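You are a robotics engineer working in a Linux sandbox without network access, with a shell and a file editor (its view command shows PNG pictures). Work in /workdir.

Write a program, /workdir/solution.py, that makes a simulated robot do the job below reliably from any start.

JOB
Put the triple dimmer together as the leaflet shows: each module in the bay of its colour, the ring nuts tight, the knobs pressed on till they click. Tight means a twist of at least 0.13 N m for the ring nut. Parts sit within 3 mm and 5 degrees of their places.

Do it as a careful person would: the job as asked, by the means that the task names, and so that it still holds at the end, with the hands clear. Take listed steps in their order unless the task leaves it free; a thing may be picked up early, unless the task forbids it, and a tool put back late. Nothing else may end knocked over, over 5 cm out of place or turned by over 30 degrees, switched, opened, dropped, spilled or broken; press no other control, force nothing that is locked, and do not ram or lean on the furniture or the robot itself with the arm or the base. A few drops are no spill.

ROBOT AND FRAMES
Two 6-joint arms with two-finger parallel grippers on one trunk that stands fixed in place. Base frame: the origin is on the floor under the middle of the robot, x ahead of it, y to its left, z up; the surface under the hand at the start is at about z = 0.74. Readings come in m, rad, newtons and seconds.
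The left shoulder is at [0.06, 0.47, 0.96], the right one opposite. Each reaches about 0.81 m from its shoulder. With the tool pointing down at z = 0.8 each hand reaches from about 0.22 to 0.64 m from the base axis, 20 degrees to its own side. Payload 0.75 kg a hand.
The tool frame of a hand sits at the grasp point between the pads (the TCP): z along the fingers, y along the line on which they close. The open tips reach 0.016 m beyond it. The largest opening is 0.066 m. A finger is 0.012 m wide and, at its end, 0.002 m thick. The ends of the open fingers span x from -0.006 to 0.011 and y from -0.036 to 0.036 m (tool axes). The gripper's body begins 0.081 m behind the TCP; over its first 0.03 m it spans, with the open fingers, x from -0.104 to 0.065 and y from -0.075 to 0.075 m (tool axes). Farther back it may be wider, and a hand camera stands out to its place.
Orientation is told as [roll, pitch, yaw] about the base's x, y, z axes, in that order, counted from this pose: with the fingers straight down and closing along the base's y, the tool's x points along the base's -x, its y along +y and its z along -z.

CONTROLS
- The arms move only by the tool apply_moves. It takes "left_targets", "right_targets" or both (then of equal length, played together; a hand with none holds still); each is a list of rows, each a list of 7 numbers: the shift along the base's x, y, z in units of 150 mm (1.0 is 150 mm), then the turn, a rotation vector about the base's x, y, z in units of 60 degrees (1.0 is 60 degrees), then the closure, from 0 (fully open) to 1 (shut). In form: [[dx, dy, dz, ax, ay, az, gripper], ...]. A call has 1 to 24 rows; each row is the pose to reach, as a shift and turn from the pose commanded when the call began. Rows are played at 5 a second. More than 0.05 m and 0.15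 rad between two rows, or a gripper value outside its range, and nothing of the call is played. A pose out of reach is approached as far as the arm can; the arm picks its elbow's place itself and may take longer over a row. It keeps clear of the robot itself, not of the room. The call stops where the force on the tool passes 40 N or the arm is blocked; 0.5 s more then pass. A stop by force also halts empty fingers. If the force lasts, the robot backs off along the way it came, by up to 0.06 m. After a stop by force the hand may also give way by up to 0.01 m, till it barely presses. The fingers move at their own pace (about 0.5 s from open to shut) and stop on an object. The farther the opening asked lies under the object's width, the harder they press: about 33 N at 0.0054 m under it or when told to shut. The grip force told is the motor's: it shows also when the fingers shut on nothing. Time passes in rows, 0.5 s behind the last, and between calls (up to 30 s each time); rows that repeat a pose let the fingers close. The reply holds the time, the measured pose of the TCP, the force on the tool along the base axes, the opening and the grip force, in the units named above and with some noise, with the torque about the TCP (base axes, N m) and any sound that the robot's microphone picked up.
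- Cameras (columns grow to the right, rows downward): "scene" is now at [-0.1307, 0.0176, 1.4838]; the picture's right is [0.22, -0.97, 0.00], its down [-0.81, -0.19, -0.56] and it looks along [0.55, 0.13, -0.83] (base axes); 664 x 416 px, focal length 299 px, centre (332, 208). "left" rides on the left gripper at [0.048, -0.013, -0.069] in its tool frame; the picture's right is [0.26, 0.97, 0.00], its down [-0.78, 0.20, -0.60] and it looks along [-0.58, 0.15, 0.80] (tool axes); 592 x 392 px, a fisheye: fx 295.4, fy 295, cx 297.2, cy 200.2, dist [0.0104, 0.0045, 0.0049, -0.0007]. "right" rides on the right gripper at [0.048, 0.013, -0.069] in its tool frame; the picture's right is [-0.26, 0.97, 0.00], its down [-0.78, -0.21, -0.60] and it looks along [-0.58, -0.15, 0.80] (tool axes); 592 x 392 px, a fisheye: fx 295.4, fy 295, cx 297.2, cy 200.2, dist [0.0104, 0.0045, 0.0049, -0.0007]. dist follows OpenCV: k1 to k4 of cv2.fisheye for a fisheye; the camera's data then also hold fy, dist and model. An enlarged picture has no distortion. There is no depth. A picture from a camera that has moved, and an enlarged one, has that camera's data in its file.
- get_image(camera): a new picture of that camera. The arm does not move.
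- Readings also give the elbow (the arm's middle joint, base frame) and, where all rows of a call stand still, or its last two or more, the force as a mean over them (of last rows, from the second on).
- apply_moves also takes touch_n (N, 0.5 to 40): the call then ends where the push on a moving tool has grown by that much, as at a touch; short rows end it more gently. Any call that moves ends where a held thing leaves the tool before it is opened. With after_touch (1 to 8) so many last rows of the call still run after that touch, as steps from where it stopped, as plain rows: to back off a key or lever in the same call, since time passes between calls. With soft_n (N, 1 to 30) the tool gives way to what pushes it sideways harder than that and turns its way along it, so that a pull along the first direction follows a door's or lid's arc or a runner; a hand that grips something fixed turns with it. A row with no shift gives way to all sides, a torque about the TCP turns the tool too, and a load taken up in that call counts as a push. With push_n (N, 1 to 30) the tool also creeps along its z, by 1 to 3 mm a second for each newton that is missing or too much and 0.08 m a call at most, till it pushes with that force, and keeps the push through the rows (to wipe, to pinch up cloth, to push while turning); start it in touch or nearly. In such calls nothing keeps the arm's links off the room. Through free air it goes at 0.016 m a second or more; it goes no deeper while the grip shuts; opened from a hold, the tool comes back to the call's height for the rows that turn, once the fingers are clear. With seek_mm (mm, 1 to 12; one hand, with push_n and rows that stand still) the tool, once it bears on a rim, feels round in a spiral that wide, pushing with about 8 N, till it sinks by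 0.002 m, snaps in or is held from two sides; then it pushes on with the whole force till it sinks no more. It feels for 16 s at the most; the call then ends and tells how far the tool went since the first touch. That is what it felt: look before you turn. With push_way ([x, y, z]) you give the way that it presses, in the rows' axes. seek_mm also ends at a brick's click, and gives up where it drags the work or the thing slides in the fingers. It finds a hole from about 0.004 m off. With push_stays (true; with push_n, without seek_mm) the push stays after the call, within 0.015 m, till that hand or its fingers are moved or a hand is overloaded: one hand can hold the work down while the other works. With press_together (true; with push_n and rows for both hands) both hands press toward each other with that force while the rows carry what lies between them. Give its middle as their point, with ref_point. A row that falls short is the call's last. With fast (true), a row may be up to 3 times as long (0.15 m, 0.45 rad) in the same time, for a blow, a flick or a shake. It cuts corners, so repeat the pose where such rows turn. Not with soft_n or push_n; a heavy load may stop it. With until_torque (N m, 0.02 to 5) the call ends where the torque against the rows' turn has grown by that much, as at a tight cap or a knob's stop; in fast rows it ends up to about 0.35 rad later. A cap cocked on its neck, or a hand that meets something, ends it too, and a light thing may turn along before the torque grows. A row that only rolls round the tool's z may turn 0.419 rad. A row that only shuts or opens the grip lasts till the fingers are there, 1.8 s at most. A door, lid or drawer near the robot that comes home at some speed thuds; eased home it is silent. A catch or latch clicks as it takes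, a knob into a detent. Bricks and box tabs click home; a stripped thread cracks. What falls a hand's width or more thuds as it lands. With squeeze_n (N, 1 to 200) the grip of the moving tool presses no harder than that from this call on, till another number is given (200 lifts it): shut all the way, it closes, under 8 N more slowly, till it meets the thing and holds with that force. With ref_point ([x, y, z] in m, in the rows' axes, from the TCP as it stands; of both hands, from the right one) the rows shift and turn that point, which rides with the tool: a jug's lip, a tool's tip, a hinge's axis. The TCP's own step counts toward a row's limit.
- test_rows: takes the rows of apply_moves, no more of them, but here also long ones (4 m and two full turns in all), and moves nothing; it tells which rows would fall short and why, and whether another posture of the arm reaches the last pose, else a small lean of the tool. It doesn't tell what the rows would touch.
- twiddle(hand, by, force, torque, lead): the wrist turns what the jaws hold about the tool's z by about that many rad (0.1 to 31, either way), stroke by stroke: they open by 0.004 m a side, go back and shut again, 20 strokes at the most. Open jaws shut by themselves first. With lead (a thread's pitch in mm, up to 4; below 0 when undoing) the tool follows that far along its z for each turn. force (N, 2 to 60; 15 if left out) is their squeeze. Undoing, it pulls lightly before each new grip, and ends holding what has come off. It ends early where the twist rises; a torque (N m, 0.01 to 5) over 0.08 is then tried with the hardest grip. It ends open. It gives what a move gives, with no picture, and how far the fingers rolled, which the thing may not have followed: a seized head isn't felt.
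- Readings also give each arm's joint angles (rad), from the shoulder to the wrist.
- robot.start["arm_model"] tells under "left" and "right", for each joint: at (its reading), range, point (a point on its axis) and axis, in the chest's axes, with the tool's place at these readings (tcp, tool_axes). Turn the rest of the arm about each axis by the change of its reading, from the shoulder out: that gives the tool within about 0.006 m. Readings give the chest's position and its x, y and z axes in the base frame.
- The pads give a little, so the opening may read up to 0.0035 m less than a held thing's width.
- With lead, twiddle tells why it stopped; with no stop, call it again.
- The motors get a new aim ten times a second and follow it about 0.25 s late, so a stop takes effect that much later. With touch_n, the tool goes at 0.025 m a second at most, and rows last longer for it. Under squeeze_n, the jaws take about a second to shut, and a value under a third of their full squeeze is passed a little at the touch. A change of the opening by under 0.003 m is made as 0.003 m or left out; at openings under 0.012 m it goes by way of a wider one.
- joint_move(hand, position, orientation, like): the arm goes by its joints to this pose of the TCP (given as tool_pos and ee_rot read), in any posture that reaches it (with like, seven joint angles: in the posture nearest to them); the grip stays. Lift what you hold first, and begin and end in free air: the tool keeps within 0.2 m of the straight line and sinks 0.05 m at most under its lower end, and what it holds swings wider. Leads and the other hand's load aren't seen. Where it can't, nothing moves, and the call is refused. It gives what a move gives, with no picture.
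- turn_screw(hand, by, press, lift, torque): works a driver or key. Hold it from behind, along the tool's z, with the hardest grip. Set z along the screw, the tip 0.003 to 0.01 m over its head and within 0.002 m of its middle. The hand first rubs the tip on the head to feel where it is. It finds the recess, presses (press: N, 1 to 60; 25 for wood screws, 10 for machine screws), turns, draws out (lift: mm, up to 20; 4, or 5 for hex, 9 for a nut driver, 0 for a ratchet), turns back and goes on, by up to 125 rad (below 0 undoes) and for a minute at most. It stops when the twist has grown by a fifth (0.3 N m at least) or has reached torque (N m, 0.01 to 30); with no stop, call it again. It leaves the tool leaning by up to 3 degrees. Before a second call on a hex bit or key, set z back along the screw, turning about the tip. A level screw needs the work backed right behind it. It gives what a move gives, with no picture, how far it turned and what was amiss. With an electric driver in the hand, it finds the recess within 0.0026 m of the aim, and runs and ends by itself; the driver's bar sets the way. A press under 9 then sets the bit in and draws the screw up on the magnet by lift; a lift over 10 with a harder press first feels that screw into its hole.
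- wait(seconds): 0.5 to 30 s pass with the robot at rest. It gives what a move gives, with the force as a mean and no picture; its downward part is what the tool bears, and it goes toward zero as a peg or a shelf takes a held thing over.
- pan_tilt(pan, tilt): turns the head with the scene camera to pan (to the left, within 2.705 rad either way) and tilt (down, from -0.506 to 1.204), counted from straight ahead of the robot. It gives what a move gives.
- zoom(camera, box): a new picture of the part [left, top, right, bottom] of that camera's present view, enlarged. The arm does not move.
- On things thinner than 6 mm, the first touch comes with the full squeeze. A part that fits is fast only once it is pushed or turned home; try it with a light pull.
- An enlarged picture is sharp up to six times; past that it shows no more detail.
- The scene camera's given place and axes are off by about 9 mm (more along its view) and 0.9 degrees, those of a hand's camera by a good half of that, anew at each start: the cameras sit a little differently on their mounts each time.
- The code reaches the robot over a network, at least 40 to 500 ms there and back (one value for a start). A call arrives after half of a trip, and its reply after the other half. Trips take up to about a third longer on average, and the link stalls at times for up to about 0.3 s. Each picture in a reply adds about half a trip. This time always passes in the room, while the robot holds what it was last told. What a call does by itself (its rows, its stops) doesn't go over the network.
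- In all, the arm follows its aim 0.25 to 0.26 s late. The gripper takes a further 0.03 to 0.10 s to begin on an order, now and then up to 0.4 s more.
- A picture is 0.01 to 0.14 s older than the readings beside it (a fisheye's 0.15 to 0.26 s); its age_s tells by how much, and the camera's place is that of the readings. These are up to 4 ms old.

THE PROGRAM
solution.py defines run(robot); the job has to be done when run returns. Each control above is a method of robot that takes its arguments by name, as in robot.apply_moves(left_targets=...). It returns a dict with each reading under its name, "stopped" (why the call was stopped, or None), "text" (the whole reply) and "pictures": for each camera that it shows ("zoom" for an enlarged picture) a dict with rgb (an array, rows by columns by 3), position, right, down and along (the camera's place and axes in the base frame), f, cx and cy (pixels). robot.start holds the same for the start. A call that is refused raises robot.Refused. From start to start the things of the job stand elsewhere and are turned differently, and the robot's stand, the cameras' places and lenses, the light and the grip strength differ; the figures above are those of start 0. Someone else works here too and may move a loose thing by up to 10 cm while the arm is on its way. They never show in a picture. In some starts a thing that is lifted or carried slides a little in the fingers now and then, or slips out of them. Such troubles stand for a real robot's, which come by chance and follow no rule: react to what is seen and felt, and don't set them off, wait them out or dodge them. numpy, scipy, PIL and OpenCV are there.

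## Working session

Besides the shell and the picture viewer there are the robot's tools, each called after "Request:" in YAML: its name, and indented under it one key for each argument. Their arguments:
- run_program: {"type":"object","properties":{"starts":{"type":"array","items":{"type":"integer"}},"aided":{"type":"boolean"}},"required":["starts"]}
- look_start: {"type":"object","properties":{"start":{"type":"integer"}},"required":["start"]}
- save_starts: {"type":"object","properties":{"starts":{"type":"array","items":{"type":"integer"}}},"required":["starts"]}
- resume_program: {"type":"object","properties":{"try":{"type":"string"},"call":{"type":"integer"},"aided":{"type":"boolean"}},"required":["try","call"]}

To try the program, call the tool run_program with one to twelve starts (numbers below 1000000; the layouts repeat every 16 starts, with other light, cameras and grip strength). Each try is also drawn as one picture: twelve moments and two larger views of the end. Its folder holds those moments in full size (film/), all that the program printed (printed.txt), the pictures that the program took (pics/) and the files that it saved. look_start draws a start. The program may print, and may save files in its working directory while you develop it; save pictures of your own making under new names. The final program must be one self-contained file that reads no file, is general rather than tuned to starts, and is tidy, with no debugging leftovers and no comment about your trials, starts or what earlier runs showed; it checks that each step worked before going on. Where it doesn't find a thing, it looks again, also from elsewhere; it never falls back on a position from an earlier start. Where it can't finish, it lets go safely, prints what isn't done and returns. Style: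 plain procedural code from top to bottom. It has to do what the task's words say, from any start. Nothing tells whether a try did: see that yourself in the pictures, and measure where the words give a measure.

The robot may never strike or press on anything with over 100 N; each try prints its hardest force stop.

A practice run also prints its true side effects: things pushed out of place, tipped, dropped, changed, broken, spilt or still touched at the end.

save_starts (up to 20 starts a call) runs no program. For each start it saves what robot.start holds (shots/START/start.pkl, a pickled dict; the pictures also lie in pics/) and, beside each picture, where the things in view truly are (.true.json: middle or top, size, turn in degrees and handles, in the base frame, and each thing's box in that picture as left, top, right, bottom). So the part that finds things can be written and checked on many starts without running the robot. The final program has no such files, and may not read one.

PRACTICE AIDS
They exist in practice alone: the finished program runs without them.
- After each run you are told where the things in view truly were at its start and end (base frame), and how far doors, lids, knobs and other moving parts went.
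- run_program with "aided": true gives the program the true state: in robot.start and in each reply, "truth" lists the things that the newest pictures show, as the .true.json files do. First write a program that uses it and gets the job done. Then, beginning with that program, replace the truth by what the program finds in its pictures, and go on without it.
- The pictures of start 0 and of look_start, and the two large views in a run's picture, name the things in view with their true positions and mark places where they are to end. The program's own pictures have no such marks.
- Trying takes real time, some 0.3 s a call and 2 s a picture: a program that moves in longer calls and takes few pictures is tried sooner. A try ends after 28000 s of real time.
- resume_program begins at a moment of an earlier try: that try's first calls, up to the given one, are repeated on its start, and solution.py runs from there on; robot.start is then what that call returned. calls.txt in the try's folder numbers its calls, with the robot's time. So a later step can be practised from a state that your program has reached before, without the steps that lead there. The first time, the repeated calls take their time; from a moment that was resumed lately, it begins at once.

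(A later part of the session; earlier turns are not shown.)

```bash
cd /workdir; ls; ls dev; wc -l dev/p*.py dev/dbg.py; cat dev/build.sh
```

```text
__pycache__
dev
pics
runs
shots
solution.py
start0
tmp
__pycache__
build.sh
dbg.py
e1.py
e10.py
e2.py
e3.py
e4.py
e5.py
e6.py
e7.py
e8.py
e9.py
kin.py
lib.py
lib.sh
p0_head.py
p1_arm.py
p2_shapes.py
p3_see.py
p4_room.py
p5_setup.py
p6_find.py
p7_plan.py
p8_work.py
rb.py
vis0.py
x_common.py
   80 dev/p0_head.py
  237 dev/p1_arm.py
  104 dev/p2_shapes.py
  239 dev/p3_see.py
  128 dev/p4_room.py
   99 dev/p5_setup.py
  232 dev/p6_find.py
  143 dev/p7_plan.py
  324 dev/p8_work.py
   96 dev/dbg.py
 1682 total
#!/bin/bash
# build.sh            debug build; build.sh final -> final build; build.sh dev/eN.py -> debug build + experiment
cd /workdir
if [ "$1" = final ]; then cat dev/p[0-9]_*.py | grep -v '#DBG$' | sed 's/ #FIN$//' > solution.py
else cat dev/p[0-9]_*.py dev/dbg.py $1 | grep -v '#FIN$' > solution.py; fi
python3 -m py_compile solution.py && wc -l solution.py; python3 -m pyflakes solution.py 2>/dev/null | head
```

```bash
cd /workdir; cat dev/p0*.py dev/p1*.py
```

```text
"""Assembles the triple dimmer: modules, shield, face plate, ring nuts, knobs."""
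import itertools

import cv2
import numpy as np
from numpy.linalg import inv, norm
from scipy.optimize import least_squares
from scipy.spatial import ConvexHull
from scipy.spatial.transform import Rotation

MM = 0.001
DEG = np.pi / 180
X, Y, Z = np.eye(3)
HANDS = ("left", "right")

state = {}
arms = {}


# ---------------------------------------------------------------- geometry

def turn(vector):
    return Rotation.from_rotvec(np.reshape(vector, (-1, 3))).as_matrix().reshape(*np.shape(vector), 3)


def turn_vector(matrix):
    return Rotation.from_matrix(matrix).as_rotvec()


def frame(rotation=np.eye(3), origin=(0, 0, 0)):
    rotation, origin = np.asarray(rotation), np.asarray(origin)
    pose = np.zeros(np.broadcast_shapes(rotation.shape[:-2], origin.shape[:-1]) + (4, 4))
    pose[..., :3, :3], pose[..., :3, 3], pose[..., 3, 3] = rotation, origin, 1
    return pose


def shift(x=0.0, y=0.0, z=0.0):
    return frame(origin=(x, y, z))


def spin(axis, angle):
    return frame(turn(np.multiply.outer(angle, axis)))


def twist(six):
    return frame(turn(six[3:]), six[:3])


def untwist(pose):
    return np.r_[pose[:3, 3], turn_vector(pose[:3, :3])]


def carry(pose, points):
    """Points given in a frame (or in each of many frames), in the frame's parent."""
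    points = np.asarray(points, float)
    if points.ndim == 1:
        return pose[..., :3, :3] @ points + pose[..., :3, 3]
    return points @ np.swapaxes(pose[..., :3, :3], -1, -2) + pose[..., None, :3, 3]


def unit(vector):
    return vector / (norm(vector, axis=-1, keepdims=True) + 1e-12)


def angle_between(a, b):
    return np.arccos(np.clip(np.sum(unit(a) * unit(b), -1), -1, 1))


def heading(vector):
    return np.arctan2(vector[..., 1], vector[..., 0])


def grid(*axes):
    return np.stack(np.meshgrid(*axes, indexing="ij"), -1).reshape(-1, len(axes))


def span(half, step):
    return np.arange(-round(half / step), round(half / step) + 1) * step


# ---------------------------------------------------------------- arms

TOOL_DOWN = np.diag([-1.0, 1.0, -1.0])
FLANGE = turn(-90 * DEG * Y) @ TOOL_DOWN
JOINT_LOW = np.array([-1.6, -1.0, 0.56, -1.9, 0.15, -2.99])
JOINT_HIGH = np.array([2.0, 1.22, 2.75, 1.9, 2.19, 2.99])
JOINT_FRICTION = np.array([2.2, 3.1, 7.1, 3.0, 3.2, 2.6]) * 1e-3
JOINT_FRICTION_PER_SAG = np.array([0, 0.59, 0, 0, 0, 0])
JOINT_SOFTNESS = np.array([3.0, 1.0, 1.0, 5.3, 2.5, 5.0])
JOINT_STIFFNESS = 240.0
FULL_OPENING = 66 * MM


def command(name, **arguments):
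    reply = getattr(state["robot"], name)(**arguments)
    if "left_tool_pos" in reply:
        state["reading"] = reply
        state["sounds"] += [text for text in reply["text"].splitlines() if text.startswith("heard")]
    return reply


def read_pose(hand):
    reading = state["reading"]
    rotation = Rotation.from_euler("xyz", reading[hand + "_ee_rot"]).as_matrix() @ TOOL_DOWN
    return frame(rotation, reading[hand + "_tool_pos"])


def camera_pose(picture):
    axes = np.array([picture["right"], picture["down"], picture["along"]]).T
    return frame(Rotation.from_matrix(axes).as_matrix(), picture["position"])


def set_up_arm(hand, start):
    model = start["arm_model"][hand]
    points = np.array(model["point"]) + start["chest position"]
    upper = points[3] - points[1]
    arms[hand] = {
        "side": 1 if hand == "left" else -1,
        "signs": np.array([1, 0, 0, 1, 0, 1]) * (np.sign(model["axis"][0][2]) - 1) + 1,
        "shoulder": points[1],
        "lengths": (norm(upper), norm(points[5] - points[3]),
                    norm(np.subtract(model["tcp"], model["point"][5]))),
        "crank": angle_between(upper, Z) - model["at"][1],
        "mount": inv(read_pose(hand)) @ camera_pose(start["pictures"][hand]),
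        "errors": np.zeros(18),
        "closure": 0.0,
        "held": None,
        "unsure": False,
    }
    arms[hand]["aim"] = joints_now(hand) + lead(hand, joints_now(hand), 0)


def forward(hand, joints):
    """Tool pose for joint angles, as the robot reckons it."""
    arm = arms[hand]
    upper, fore, tool_length = arm["lengths"]
    q = np.moveaxis(joints * arm["signs"], -1, 0)
    elbow = spin(Z, q[0]) @ spin(Y, q[1] + arm["crank"]) @ shift(z=upper)
    wrist = elbow @ spin(Y, q[2] - 90 * DEG - arm["crank"]) @ shift(x=fore)
    tip = wrist @ spin(X, q[3]) @ spin(Y, q[4]) @ spin(X, q[5]) @ frame(FLANGE, tool_length * X)
    return frame(origin=arm["shoulder"]) @ tip


def backward(hand, pose):
    """Joint angles (elbow up) for a tool pose, as the robot reckons it."""
    arm = arms[hand]
    upper, fore, tool_length = arm["lengths"]
    wrist = pose[..., :3, 3] - tool_length * pose[..., :3, 2] - arm["shoulder"]
    reach = norm(wrist, axis=-1)
    lift = np.arccos(np.clip((upper**2 + reach**2 - fore**2) / (2 * upper * reach), -1, 1))
    bend = np.arccos(np.clip((reach**2 - upper**2 - fore**2) / (2 * upper * fore), -1, 1))
    q0, q1 = heading(wrist), angle_between(wrist, Z) - lift - arm["crank"]
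    q2 = bend + arm["crank"]
    forearm = (spin(Z, q0) @ spin(Y, q1 + q2 - 90 * DEG))[..., :3, :3]
    rest = np.swapaxes(forearm, -1, -2) @ pose[..., :3, :3] @ FLANGE.T
    q3 = np.arctan2(rest[..., 1, 0], -rest[..., 2, 0])
    q4 = np.arccos(np.clip(rest[..., 0, 0], -1, 1))
    q5 = np.arctan2(rest[..., 0, 1], rest[..., 0, 2])
    return np.stack([q0, q1, q2, q3, q4, q5], -1) * arm["signs"]


def true_pose(hand, joints, errors=None):
    """Tool pose corrected for the joints' offsets and for the place of the arm's foot."""
    errors = arms[hand]["errors"] if errors is None else errors
    return twist(errors[6:12]) @ forward(hand, joints + errors[:6])


def eye_mount(hand, errors=None):
    errors = arms[hand]["errors"] if errors is None else errors
    return arms[hand]["mount"] @ twist(errors[12:])


def joints_for(hand, pose):
    errors = arms[hand]["errors"]
    return backward(hand, inv(twist(errors[6:12])) @ pose) - errors[:6]


def joint_margin(joints):
    return np.minimum(joints - JOINT_LOW, JOINT_HIGH - joints).min(-1)


def joints_now(hand):
    return backward(hand, read_pose(hand))


def tool_now(hand):
    return true_pose(hand, joints_now(hand))


def opening(hand):
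    return state["reading"][hand + "_grip_width"]


def slopes(function, joints):
    """Change of a function of the joint angles with each joint."""
    joints = joints[..., None, :]
    return (function(joints + 1e-6 * np.eye(6)) - function(joints)) / 1e-6


def lead(hand, joints, ways):
    """How far the aim must lie beyond the joints to carry the arm's weight and move them these ways."""
    upper, _, tool_length = arms[hand]["lengths"]

    def energy(q):
        tool = forward(hand, q)
        elbow = upper * np.cos(q[..., 1] + arms[hand]["crank"])
        wrist = tool[..., 2, 3] - tool_length * tool[..., 2, 2]
        return 0.0193 * elbow + 0.0296 * wrist + 0.00165 * tool[..., 2, 2]

    sag = JOINT_SOFTNESS * slopes(energy, joints)
    return sag + ways * (JOINT_FRICTION + JOINT_FRICTION_PER_SAG * np.abs(sag))


def pushing(hand, joints, force):
    """The aim with which the arm, standing at these joint angles, pushes with a force."""
    pose = true_pose(hand, joints)
    ahead = joints_for(hand, shift(*unit(force) * MM) @ pose) - joints_for(hand, pose)
    torques = slopes(lambda q: true_pose(hand, q)[..., :3, 3] @ force, joints)
    return joints + lead(hand, joints, np.clip(ahead / 3e-4, -1, 1)) + JOINT_SOFTNESS * torques / JOINT_STIFFNESS


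def subdivide(hand, path, stride, swing):
    """Joint waypoints after the first, so close that the tool shifts and turns no more than given."""
    poses = forward(hand, path)
    turns = turn_vector(poses[1:, :3, :3] @ np.swapaxes(poses[:-1, :3, :3], 1, 2))
    sizes = np.maximum(norm(np.diff(poses[:, :3, 3], axis=0), axis=1) / stride, norm(turns, axis=1) / swing)
    steps = np.abs(np.diff(path, axis=0))
    sizes = np.where(steps[:, :5].max(1) < 1e-9, steps[:, 5] / 0.41, sizes)
    return np.vstack([np.linspace(a, b, int(size) + 2)[1:] for a, b, size in zip(path, path[1:], sizes)])


def send(hand, aims, **options):
    """Plays joint aims as rows, and keeps track of the aim that the robot is left with."""
    arm = arms[hand]
    aims = subdivide(hand, np.vstack([arm["aim"], aims]), 0.047, 0.143)
    for batch in np.array_split(aims, (len(aims) + 23) // 24):
        origin, poses = forward(hand, arm["aim"]), forward(hand, batch)
        rows = np.c_[(poses[:, :3, 3] - origin[:3, 3]) / 0.15,
                     turn_vector(poses[:, :3, :3] @ origin[:3, :3].T) / (60 * DEG),
                     np.full(len(batch), arm["closure"])]
        reply = command("apply_moves", **{hand + "_targets": rows.tolist()}, **options)
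        if reply["stopped"]:
            arm.update(aim=joints_now(hand) + lead(hand, joints_now(hand), 0), unsure=True)
            break
        arm["aim"] = batch[-1]
    return reply


def follow(hand, path, stride=0.035, swing=0.11, free=True, **options):
    """Runs along joint waypoints. A move through free air also shows where the aim really lies."""
    start = joints_now(hand)
    path = np.vstack([start, path])
    distinct = np.abs(np.diff(path, axis=0)).max(1) > 1e-5
    path = subdivide(hand, path[np.r_[True, distinct[:-1], distinct[-1] or not distinct.any()]], stride, swing)
    ways = np.clip(np.diff(np.vstack([start, path]), axis=0) / 3e-4, -1, 1)
    aims = path + lead(hand, path, ways)
    settling = 3 if np.abs(path[-1] - np.vstack([start, path])[-2]).max() > 0.025 else 1
    reply = send(hand, [*aims, *[aims[-1]] * settling], **options)
    if free:
        joints, aim = joints_now(hand), arms[hand]["aim"]
        sliding = (np.abs(ways[-1]) == 1) & (np.abs(joints - start) > 0.003)
        low, high = (joints + lead(hand, joints, np.where(sliding, ways[-1], way)) for way in (-1, 1))
        miss = np.clip(aim, low, high) - aim
        arms[hand]["aim"] = aim + miss - 0.5 * np.clip(miss, -0.005, 0.005)
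    return reply


def anchor(hand):
    """Sets the aim anew by the joints, where it is no longer known. The hand must be in free air."""
    joints = joints_now(hand)
    aim = joints + lead(hand, joints, 0)
    pose = forward(hand, aim)
    like = np.array(state["reading"][hand + "_joint angles"])
    command("joint_move", hand=hand, position=pose[:3, 3].tolist(), like=like.tolist(),
            orientation=Rotation.from_matrix(pose[:3, :3] @ TOOL_DOWN).as_euler("xyz").tolist())
    arms[hand].update(aim=aim, unsure=False)


def between(start, goal, count):
    """Poses along the straight way from start to goal, both included."""
    share = np.linspace(0, 1, count)[:, None]
    rotation = turn(share * turn_vector(goal[:3, :3] @ start[:3, :3].T)) @ start[:3, :3]
    return frame(rotation, start[:3, 3] + share * (goal[:3, 3] - start[:3, 3]))


def glide(hand, goal, stride=0.012, **options):
    """Moves the tool straight to a pose."""
    start = tool_now(hand)
    count = 2 + int(norm(goal[:3, 3] - start[:3, 3]) / stride)
    return follow(hand, joints_for(hand, between(start, goal, count)[1:]), stride * 1.2, **options)


def set_jaws(hand, width, **options):
    """Opens or shuts the jaws while the arm pushes no way."""
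    arms[hand]["closure"] = float(np.clip(1 - width / FULL_OPENING, 0, 1))
    return send(hand, [pushing(hand, joints_now(hand), 0 * Z)] * 3, **options)


def rise(hand, height):
    """Lifts the tool straight up out of a touch."""
    glide(hand, shift(z=height) @ tool_now(hand), free=False)
    if arms[hand]["unsure"]:
        anchor(hand)


def come_down(hand, goal, heights, **options):
    """Lowers the tool onto a pose by way of some heights (mm), till it is held up; gives its miss."""
    for height in heights:
        target = shift(z=height * MM) @ goal
        reply = glide(hand, target, stride=0.006, **options)
        log("    down", height, mm(tool_now(hand)[:3, 3] - target[:3, 3]), reply["stopped"] or "") #DBG
        if reply["stopped"] or tool_now(hand)[2, 3] - target[2, 3] > 4.5 * MM:
            break
    return tool_now(hand)[:3, 3] - goal[:3, 3] - heights[-1] * MM * Z
```

```bash
cd /workdir; cat dev/p2*.py dev/p3*.py
```

```text
# ---------------------------------------------------------------- shapes (sizes in mm)

BOARD_TOP, BOARD_THICKNESS = 0.752, 12 * MM
TABLE_TOP = BOARD_TOP - BOARD_THICKNESS
BAY_PITCH = 50


def line(a, b, step=3, weight=1.0):
    """Samples of an edge: place, direction and how surely the edge shows."""
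    a, b = np.array(a, float), np.array(b, float)
    count = max(2, int(norm(b - a) / step))
    places = a + np.outer((np.arange(count) + 0.5) / count, b - a)
    return np.c_[places * MM, np.tile([*unit(b - a), weight], (count, 1))]


def outline(corners, step=3, weight=1.0):
    return np.vstack([line(a, b, step, weight) for a, b in zip(corners, np.roll(corners, -1, 0))])


def rectangle(x, y, z, middle=(0, 0)):
    return np.array([(-x, -y, z), (-x, y, z), (x, y, z), (x, -y, z)]) + (*middle, 0)


def ring(radius, z, count=32, middle=(0, 0)):
    angles = np.arange(count) * 2 * np.pi / count
    return np.c_[radius * np.cos(angles), radius * np.sin(angles), np.full(count, z)] + (*middle, 0)


def circle(radius, z, count=32, middle=(0, 0), weight=1.0):
    return np.c_[ring(radius, z, count, middle) * MM, np.cross(Z, ring(1, 0, count)), np.full(count, weight)]


def solid(*corners):
    """The planes that bound a convex body."""
    return np.unique(np.round(ConvexHull(np.vstack(corners) * MM).equations, 7), axis=0)


def block(x, y, low, high, middle=(0, 0)):
    return solid(rectangle(x, y, low, middle), rectangle(x, y, high, middle))


def shape(edges, solids=(), cones=()):
    """Sharp edges, convex bodies that hide edges, and cones (radius, z, radius, z, weight) about z."""
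    solids = [*solids, *(solid(ring(r0, z0, 24), ring(r1, z1, 24)) for r0, z0, r1, z1, _ in cones)]
    return {"edges": np.vstack(edges), "solids": solids, "cones": cones}


BAYS = np.array([-1, 0, 1]) * BAY_PITCH
HOUSING = shape(
    [outline(rectangle(29, 84, 29)), outline(rectangle(22.8, 81.3, 29)),
     *(outline(rectangle(16, 10, 3, (0, y)), 2) for y in BAYS),
     *(line((x, -60, 0), (x, 60, 0), 4, 0.5) for x in (-29, 29)),
     *(line((x, y, 10), (x, y, 29), 3, 0.5) for x, y, _ in rectangle(29, 84, 0))],
    [block(29, 84, 0, 3), *(block(3.1, 84, 0, 29, (x, 0)) for x in (-25.9, 25.9)),
     *(block(29, 1.35, 0, 29, (0, y)) for y in (-82.65, 82.65)),
     *(block(23, 2, 0, 12.5, (0, y + side)) for y in BAYS for side in (-15.7, 15.7))])

MODULE = shape(
    [outline(rectangle(21.9, 12.9, 25.7), 2), outline(rectangle(21.8, 12.8, 0.3), 2, 0.7),
     *(line((x, y, 1), (x, y, 25), 2, 0.7) for x, y, _ in rectangle(21.8, 12.8, 0)),
     *(circle(2.6, 26, 12, (x, y)) for x, y, _ in rectangle(16.15, 6.55, 0)),
     circle(5, 26, 16, weight=0.7), circle(2.1, 53.2, 12, weight=0.7)],
    [block(21.8, 12.8, 0.3, 25.7)], [(5, 26, 5, 36.8, 1), (3, 38, 3, 51, 1)])
KNOB = shape([circle(14.9, 0, 40), circle(11.3, 0, 32), circle(13.05, 24, 40)],
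             cones=[(14.9, 0, 14.65, 21.3, 1), (14.65, 21.3, 13.05, 24, 0.3)])
NUT = shape([circle(radius, z, count) for radius, count in ((9.85, 32), (5.9, 20)) for z in (0, 8)],
            cones=[(9.85, 0, 9.85, 8, 0.5)])
PLATE = shape([outline(rectangle(29, 84, 3)), outline(rectangle(29, 84, 0), 6, 0.3),
               *(circle(5.8, 3, 20, (0, y)) for y in BAYS)], [block(29, 84, 0, 3)])


def axis_turns(tilts, step):
    """Turns that point the z axis all round at these tilts (degrees)."""
    return [spin(Z, towards) @ spin(Y, tilt * DEG) for tilt in tilts
            for towards in np.linspace(0, 2 * np.pi, max(1, round(360 * np.sin(tilt * DEG) / step)), endpoint=False)]


# For each kind of part: the height of its middle, the radius of a close look, the area it covers in a picture,
# the ways it may lie, boxes or cylinders (half sizes, middle) that fill it and balls (x, y, z, radius) that cover it.
MODULE.update(
    round=False, cell=1.2, middle=13, radius=48, area=(500, 4000), bodies=[((22, 13, 13), (0, 0, 13)), ((5, 13.6), (0, 0, 39.6))],
    balls=[(-11, 0, 13, 19), (11, 0, 13, 19), (0, 0, 43, 11)],
    turns=[*(tip @ spin(Z, yaw * DEG) for tip in axis_turns((0, 20), 30) for yaw in range(0, 180, 10)),
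           *(tip @ spin(Z, yaw * DEG) for tip in axis_turns([90], 10) for yaw in (0, 90))])
KNOB.update(round=True, cell=1.2, middle=12, radius=36, area=(150, 1600), bodies=[((15, 12), (0, 0, 12))], balls=[(0, 0, 12, 19)],
            turns=axis_turns((0, 25, 65, 90, 115, 155, 180), 12))
NUT.update(round=True, cell=0.8, middle=4, radius=32, area=(50, 600), bodies=[((10, 4), (0, 0, 4))], balls=[(0, 0, 4, 11)],
           turns=axis_turns((0, 20, 35, 50, 70), 15) + axis_turns([90], 12)[:15])
PLATE.update(round=False, cell=1.6, middle=1.5, radius=95, bodies=[((29, 84, 1.5), (0, 0, 1.5))],
             balls=[(x, y, 1.5, 12) for x in (-19, 19) for y in span(75, 25)],
             turns=[spin(Z, yaw * DEG) for yaw in range(0, 180, 3)])
COLOURS = ("red", "green", "blue")
KINDS = {"red": MODULE, "green": MODULE, "blue": MODULE, "knob": KNOB, "nut": NUT, "shield": PLATE, "face plate": PLATE}

LEAFLET_LEAN = spin(Y, -63 * DEG)
LEAFLET_CORNERS = carry(LEAFLET_LEAN, rectangle(148.5, 210, 0, (148.5, 0)))
LEAFLET = shape([outline(LEAFLET_CORNERS, 10)])

FINGER = np.array([(-1.6, 0, 16), (8.3, 0, 16), (-1.6, 2, 16), (8.3, 2, 16),
                   (-14.4, 3.6, -20), (15.6, 3.6, -20), (-14.4, 17.8, -20), (15.6, 17.8, -20),
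                   (-25, 7, -55), (25, 7, -55), (-25, 33, -55), (25, 33, -55)])
FINGER_SOLIDS = {side: solid(FINGER * (1, side, 1)) for side in (-1, 1)}


# ---------------------------------------------------------------- pictures

# From red, green and blue to brightness and two colour balances, which shadows change less.
TONES = np.float32([[0.3, 1.5, 0], [0.5, -1.5, 1.5], [0.2, 0, -1.5]])


def project(picture, points):
    """Pixels of points given in the base frame."""
    x, y, z = np.moveaxis(carry(inv(picture["pose"]), points), -1, 0)
    if picture.get("model") == "fisheye":
        radius = np.hypot(x, y) + 1e-9
        angle = np.arctan2(radius, z)
        scale = angle * np.polyval([*picture["dist"][::-1], 1], angle**2) / radius
    else:
        scale = 1 / np.maximum(z, 1e-4)
    return np.stack([picture["cx"] + picture["f"] * x * scale,
                     picture["cy"] + picture.get("fy", picture["f"]) * y * scale], -1) - 0.5


def onto_level(picture, pixels, z):
    """Where the rays through pixels of an undistorted picture meet a level plane."""
    flat = (np.asarray(pixels) + 0.5 - (picture["cx"], picture["cy"])) / picture["f"]
    rays = np.concatenate([flat, np.ones_like(flat[..., :1])], -1) @ picture["pose"][:3, :3].T
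    eye = picture["pose"][:3, 3]
    return eye + rays * (z - eye[2]) / np.minimum(rays[..., 2:], -1e-3)


def within(picture, pixels, margin=4):
    rows, columns = picture["rgb"].shape[:2]
    return np.all((pixels > margin) & (pixels < (columns - margin, rows - margin)), -1)


def sample(image, pixels):
    flat = np.resize(pixels.astype(np.float32), (pixels.size // 2048 + 1, 1024, 2))
    values = cv2.remap(image, flat, None, cv2.INTER_LINEAR, borderMode=cv2.BORDER_REPLICATE)
    return values.reshape(flat.size // 2, -1)[:pixels.size // 2].reshape(*pixels.shape[:-1], -1)


def locate_camera(picture):
    """Sets the picture's true camera pose, and the fingers that stand in its view."""
    camera = picture["camera"]
    if camera == "scene":
        picture.update(pose=state["scene_fix"] @ camera_pose(picture), screens=[])
        return picture
    tool = true_pose(camera, picture["joints"])
    picture.update(tool=tool, pose=tool @ eye_mount(camera),
                   screens=[(tool @ shift(y=side * picture["opening"] / 2), [planes], -1.0 * MM)
                            for side, planes in FINGER_SOLIDS.items()])
    return picture


def develop(picture, camera):
    picture = dict(picture, camera=camera)
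    picture["smooth"] = cv2.GaussianBlur(picture["rgb"].astype(np.float32), (0, 0), 0.7) + 16
    if camera in HANDS:
        picture["joints"] = backward(camera, camera_pose(picture) @ inv(arms[camera]["mount"]))
        picture["opening"] = opening(camera)
    return locate_camera(picture)


def take_picture(camera):
    return develop(command("get_image", camera=camera)["pictures"][camera], camera)


def take_close_up(camera, point, radius):
    """An enlarged picture of a ball about a point."""
    view = dict(state["start"]["pictures"][camera])
    view["pose"] = tool_now(camera) @ eye_mount(camera) if camera in HANDS else state["scene_pose"]
    size = np.array(view["rgb"].shape[1::-1])
    half = np.clip(view["f"] * radius / norm(point - view["pose"][:3, 3]), 40, size[1] / 2 - 1)
    middle = np.clip(project(view, point), half, size - half)
    box = np.r_[middle - half, middle + half].round().astype(int).tolist()
    return develop(command("zoom", camera=camera, box=box)["pictures"]["zoom"], camera)


def colour_balance(picture):
    """For each pixel, the logarithms of red over green, of green, and of blue over green."""
    if "balance" not in picture:
        logs = np.log(cv2.GaussianBlur(picture["rgb"].astype(np.float32), (0, 0), 1.2) + 4)
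        picture["balance"] = logs - logs[..., 1:2] * np.float32([1, 0, 1])
    return picture["balance"]


def white_of(picture, housing):
    pixels = project(picture, carry(housing, grid((-26, 26), span(80, 5), [29]) * MM))
    return np.median(sample(colour_balance(picture), pixels[within(picture, pixels)]), 0)


def colour_mask(picture, name):
    red, light, blue = np.moveaxis(colour_balance(picture) - state["white", picture["camera"]], -1, 0)
    if name == "nut":
        tint = np.hypot(red, blue)
        size = int(6 * MM * picture["f"] / (picture["pose"][2, 3] - TABLE_TOP)) * 2 + 1
        around = cv2.medianBlur((tint[::4, ::4] * 255).clip(0, 100).astype(np.uint8), size)
        return tint < 0.65 * cv2.resize(around, tint.shape[::-1]) / 255 - 0.03
    return {"red": (red > 0.6) & (blue > -0.5), "green": (red < -0.25) & (blue < -0.1),
            "blue": (blue > 0.25) & (red < -0.15), "knob": (blue < -0.62) & (red > -0.1),
            "cloth": (red < 0.09) & (light < -0.4)}[name]


def bay_colours(picture):
    """The bay of each colour, from the patches on the housing's floor and front."""
    spots = np.vstack([grid(span(14, 4), span(8, 4), [3]), grid([-29], span(8, 4), (14, 17, 20))])
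    pixels = project(picture, carry(state["housing"], (spots + np.outer(BAYS, Y)[:, None]) * MM))
    votes = {name: sample(colour_mask(picture, name).astype(np.float32), pixels).sum((1, 2)) for name in COLOURS}
    order = max(itertools.permutations(COLOURS), key=lambda names: sum(votes[it][k] for k, it in enumerate(names)))
    return dict(zip(order, BAYS))


# ---------------------------------------------------------------- fitting shapes to pictures

def hidden(points, eye, pose, solids, skin):
    """Which points lie behind convex bodies, thinned by skin, as seen from the eye."""
    points, eye = carry(inv(pose), points), carry(inv(pose), eye)
    result = np.zeros(len(points), bool)
    for planes in solids:
        near = points @ planes[:, :3].T + planes[:, 3] + skin
        rate = eye @ planes[:, :3].T + planes[:, 3] + skin - near
        cut = -near / np.where(np.abs(rate) < 1e-12, 1e-12, rate)
        result |= np.where(rate < 0, cut, 0).max(1).clip(0) < np.where(rate >= 0, cut, 1).min(1).clip(None, 1)
    return result


def seen_edges(picture, model, pose):
    """The edge samples of a model, outlines of its cones included, that the picture can show."""
    eye = picture["pose"][:3, 3]
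    local = carry(inv(pose), eye) / MM
    edges = [model["edges"]]
    for r0, z0, r1, z1, weight in model["cones"]:
        cosine = (r0 + (r1 - r0) * (local[2] - z0) / (z1 - z0)) / (norm(local[:2]) + 1e-9)
        for angle in heading(local) + np.array([-1, 1]) * np.arccos(cosine) if abs(cosine) < 1 else []:
            out = np.array([np.cos(angle), np.sin(angle), 0])
            edges.append(line(r0 * out + z0 * Z, r1 * out + z1 * Z, 2, weight))
    edges = np.vstack(edges)
    points = carry(pose, edges[:, :3])
    shown = within(picture, project(picture, points))
    for screen in [(pose, model["solids"], 0.1 * MM), *picture["screens"]]:
        shown &= ~hidden(points, eye, *screen)
    return edges[shown]


def edge_pixels(picture, edges, pose):
    """Pixels of edge samples and the edges' normals in the picture."""
    pixels = project(picture, carry(pose, edges[:, :3]))
    along = unit(project(picture, carry(pose, edges[:, :3] + 1e-4 * edges[:, 3:6])) - pixels)
    return pixels, along[:, ::-1] * (-1, 1)


def edge_maps(picture, scale):
    """For eight directions, how strongly an edge of that direction shows about each pixel."""
    if ("maps", scale) not in picture:
        small = cv2.resize(picture["smooth"], None, fx=1 / scale, fy=1 / scale, interpolation=cv2.INTER_AREA)
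        tones = np.log(small) @ TONES
        dx, dy = cv2.Sobel(tones, -1, 1, 0) / 4, cv2.Sobel(tones, -1, 0, 1) / 4
        steps = [norm(dx * np.cos(a) + dy * np.sin(a), axis=2) for a in np.arange(8) * np.pi / 8]
        maps = [np.tanh(np.maximum(steps[k] - steps[k - 4] - 0.02, 0) / 0.15) for k in range(8)]
        picture["maps", scale] = np.array([cv2.GaussianBlur(cv2.dilate(m, np.ones((2, 2)), anchor=(0, 0)), (0, 0), 0.7)
                                           for m in maps], np.float32)
    return picture["maps", scale]


def sweep(pictures, model, poses, shifts, cell, keep):
    """Tries each pose at each shift against the pictures' edges, blurred to a cell's size; gives the best few."""
    scales = [max(1, round(cell * it["f"] / norm(poses[0][:3, 3] - it["pose"][:3, 3]))) for it in pictures]
    found = []
    for pose in poses:
        scores, total = np.zeros(len(shifts)), 4
        for picture, scale in zip(pictures, scales):
            maps, edges = edge_maps(picture, scale), seen_edges(picture, model, pose)
            edges = edges[np.linspace(0, len(edges) - 1, min(len(edges), 80)).astype(int)]
            bins = np.round(heading(edge_pixels(picture, edges, pose)[1]) / (np.pi / 8)).astype(int) % 8
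            pixels = project(picture, carry(pose, edges[:, :3]) + shifts[:, None])
            cells = np.clip((pixels + 0.5) / scale - 0.5, 0, np.array(maps.shape[:0:-1]) - 1).astype(int)
            scores += maps[bins, cells[..., 1], cells[..., 0]] * within(picture, pixels) @ edges[:, 6]
            total += edges[:, 6].sum()
        found.append((scores.max() / total, shift(*shifts[scores.argmax()]) @ pose))
    return [pose for _, pose in sorted(found, key=lambda item: -item[0])[:keep]]


def find_edges(picture, pixels, normals, reach):
    """For each pixel, how far along its normal the likeliest edge lies, and how clear it is."""
    steps = np.arange(-reach - 1.5, reach + 1.6, 0.5)
    across, along = normals[:, None, None], normals[:, None, None, ::-1] * (1, -1)
    patch = pixels[:, None, None] + steps[:, None, None] * across + np.array([[-1.5], [0], [1.5]]) * along
    profile = sample(picture["smooth"], patch).mean(2)
    profile = profile / profile.mean(1, keepdims=True) @ TONES
    contrast = norm(profile[:, 4:] - profile[:, :-4], axis=2)
    before, middle, after, steps = contrast[:, :-2], contrast[:, 1:-1], contrast[:, 2:], steps[3:-3]
    merit = (middle >= after) * (middle > before) * np.tanh(middle / 0.2) * np.exp(-(steps / reach) ** 2)
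    at = np.arange(len(pixels)), merit.argmax(1)
    fine = (before - after)[at] / np.minimum((before - 2 * middle + after)[at], -1e-9)
    return steps[at[1]] + np.clip(fine / 4, -0.5, 0.5), np.tanh((middle[at] / 0.1) ** 2) * (merit[at] > 0)


def refine(pictures, model, pose, spread, reaches=(6, 4, 3, 2, 2, 1.5), prior=None, pivot=None):
    """Draws a pose onto the pictures' edges. spread: how far it may shift and turn from the prior, in a pivot's axes."""
    prior = pose if prior is None else prior
    into = np.eye(4) if pivot is None else inv(pivot) @ prior
    nudges = [twist(step) for step in np.eye(6) * 1e-5]
    levers = np.array([untwist(into @ nudge @ inv(into)) / spread for nudge in nudges]) / 1e-5
    stiffness = levers @ levers.T
    for reach in reaches:
        rows, misses, clear, weights = [], [], [], []
        for picture in pictures:
            edges = seen_edges(picture, model, pose)
            if len(edges) < 8:
                continue
            pixels, normals = edge_pixels(picture, edges, pose)
            offsets, clarity = find_edges(picture, pixels, normals, reach)
            moved = project(picture, carry(pose @ nudges, edges[:, :3])) - pixels
            rows.append((moved * normals).sum(2).T / 1e-5)
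            misses.append(offsets), clear.append(clarity), weights.append(edges[:, 6])
        if not rows:
            return {"pose": pose, "quality": 0.0, "merit": -np.inf}
        rows, misses, clear, weights = map(np.concatenate, (rows, misses, clear, weights))
        step, pull = np.zeros(6), stiffness @ untwist(inv(prior) @ pose)
        for _ in range(4):
            trust = clear * weights / (1 + ((misses - rows @ step) / (0.3 * reach)) ** 2)
            sureness = rows.T @ (rows * trust[:, None])
            step = np.linalg.solve(sureness + stiffness, rows.T @ (trust * misses) - pull)
        pose = pose @ twist(step)
    support = clear * weights * np.exp(-((misses - rows @ step) / 1.2) ** 2)
    return {"pose": pose, "quality": support.sum() / (weights.sum() + 4), "sureness": sureness,
            "merit": support.sum() - 0.4 * weights.sum()}


def best_fit(pictures, model, poses, spread, **options):
    fits = [refine(pictures, model, pose, spread, **options) for pose in poses]
    return max(fits, key=lambda fit: fit["quality"], default={"pose": None, "quality": 0.0})


def level_shifts(half_x, half_y, step):
    return grid(span(half_x, step), span(half_y, step), [0])


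def view_shifts(picture, half, step):
    return level_shifts(half, half, step) @ picture["pose"][:3, :3].T
```

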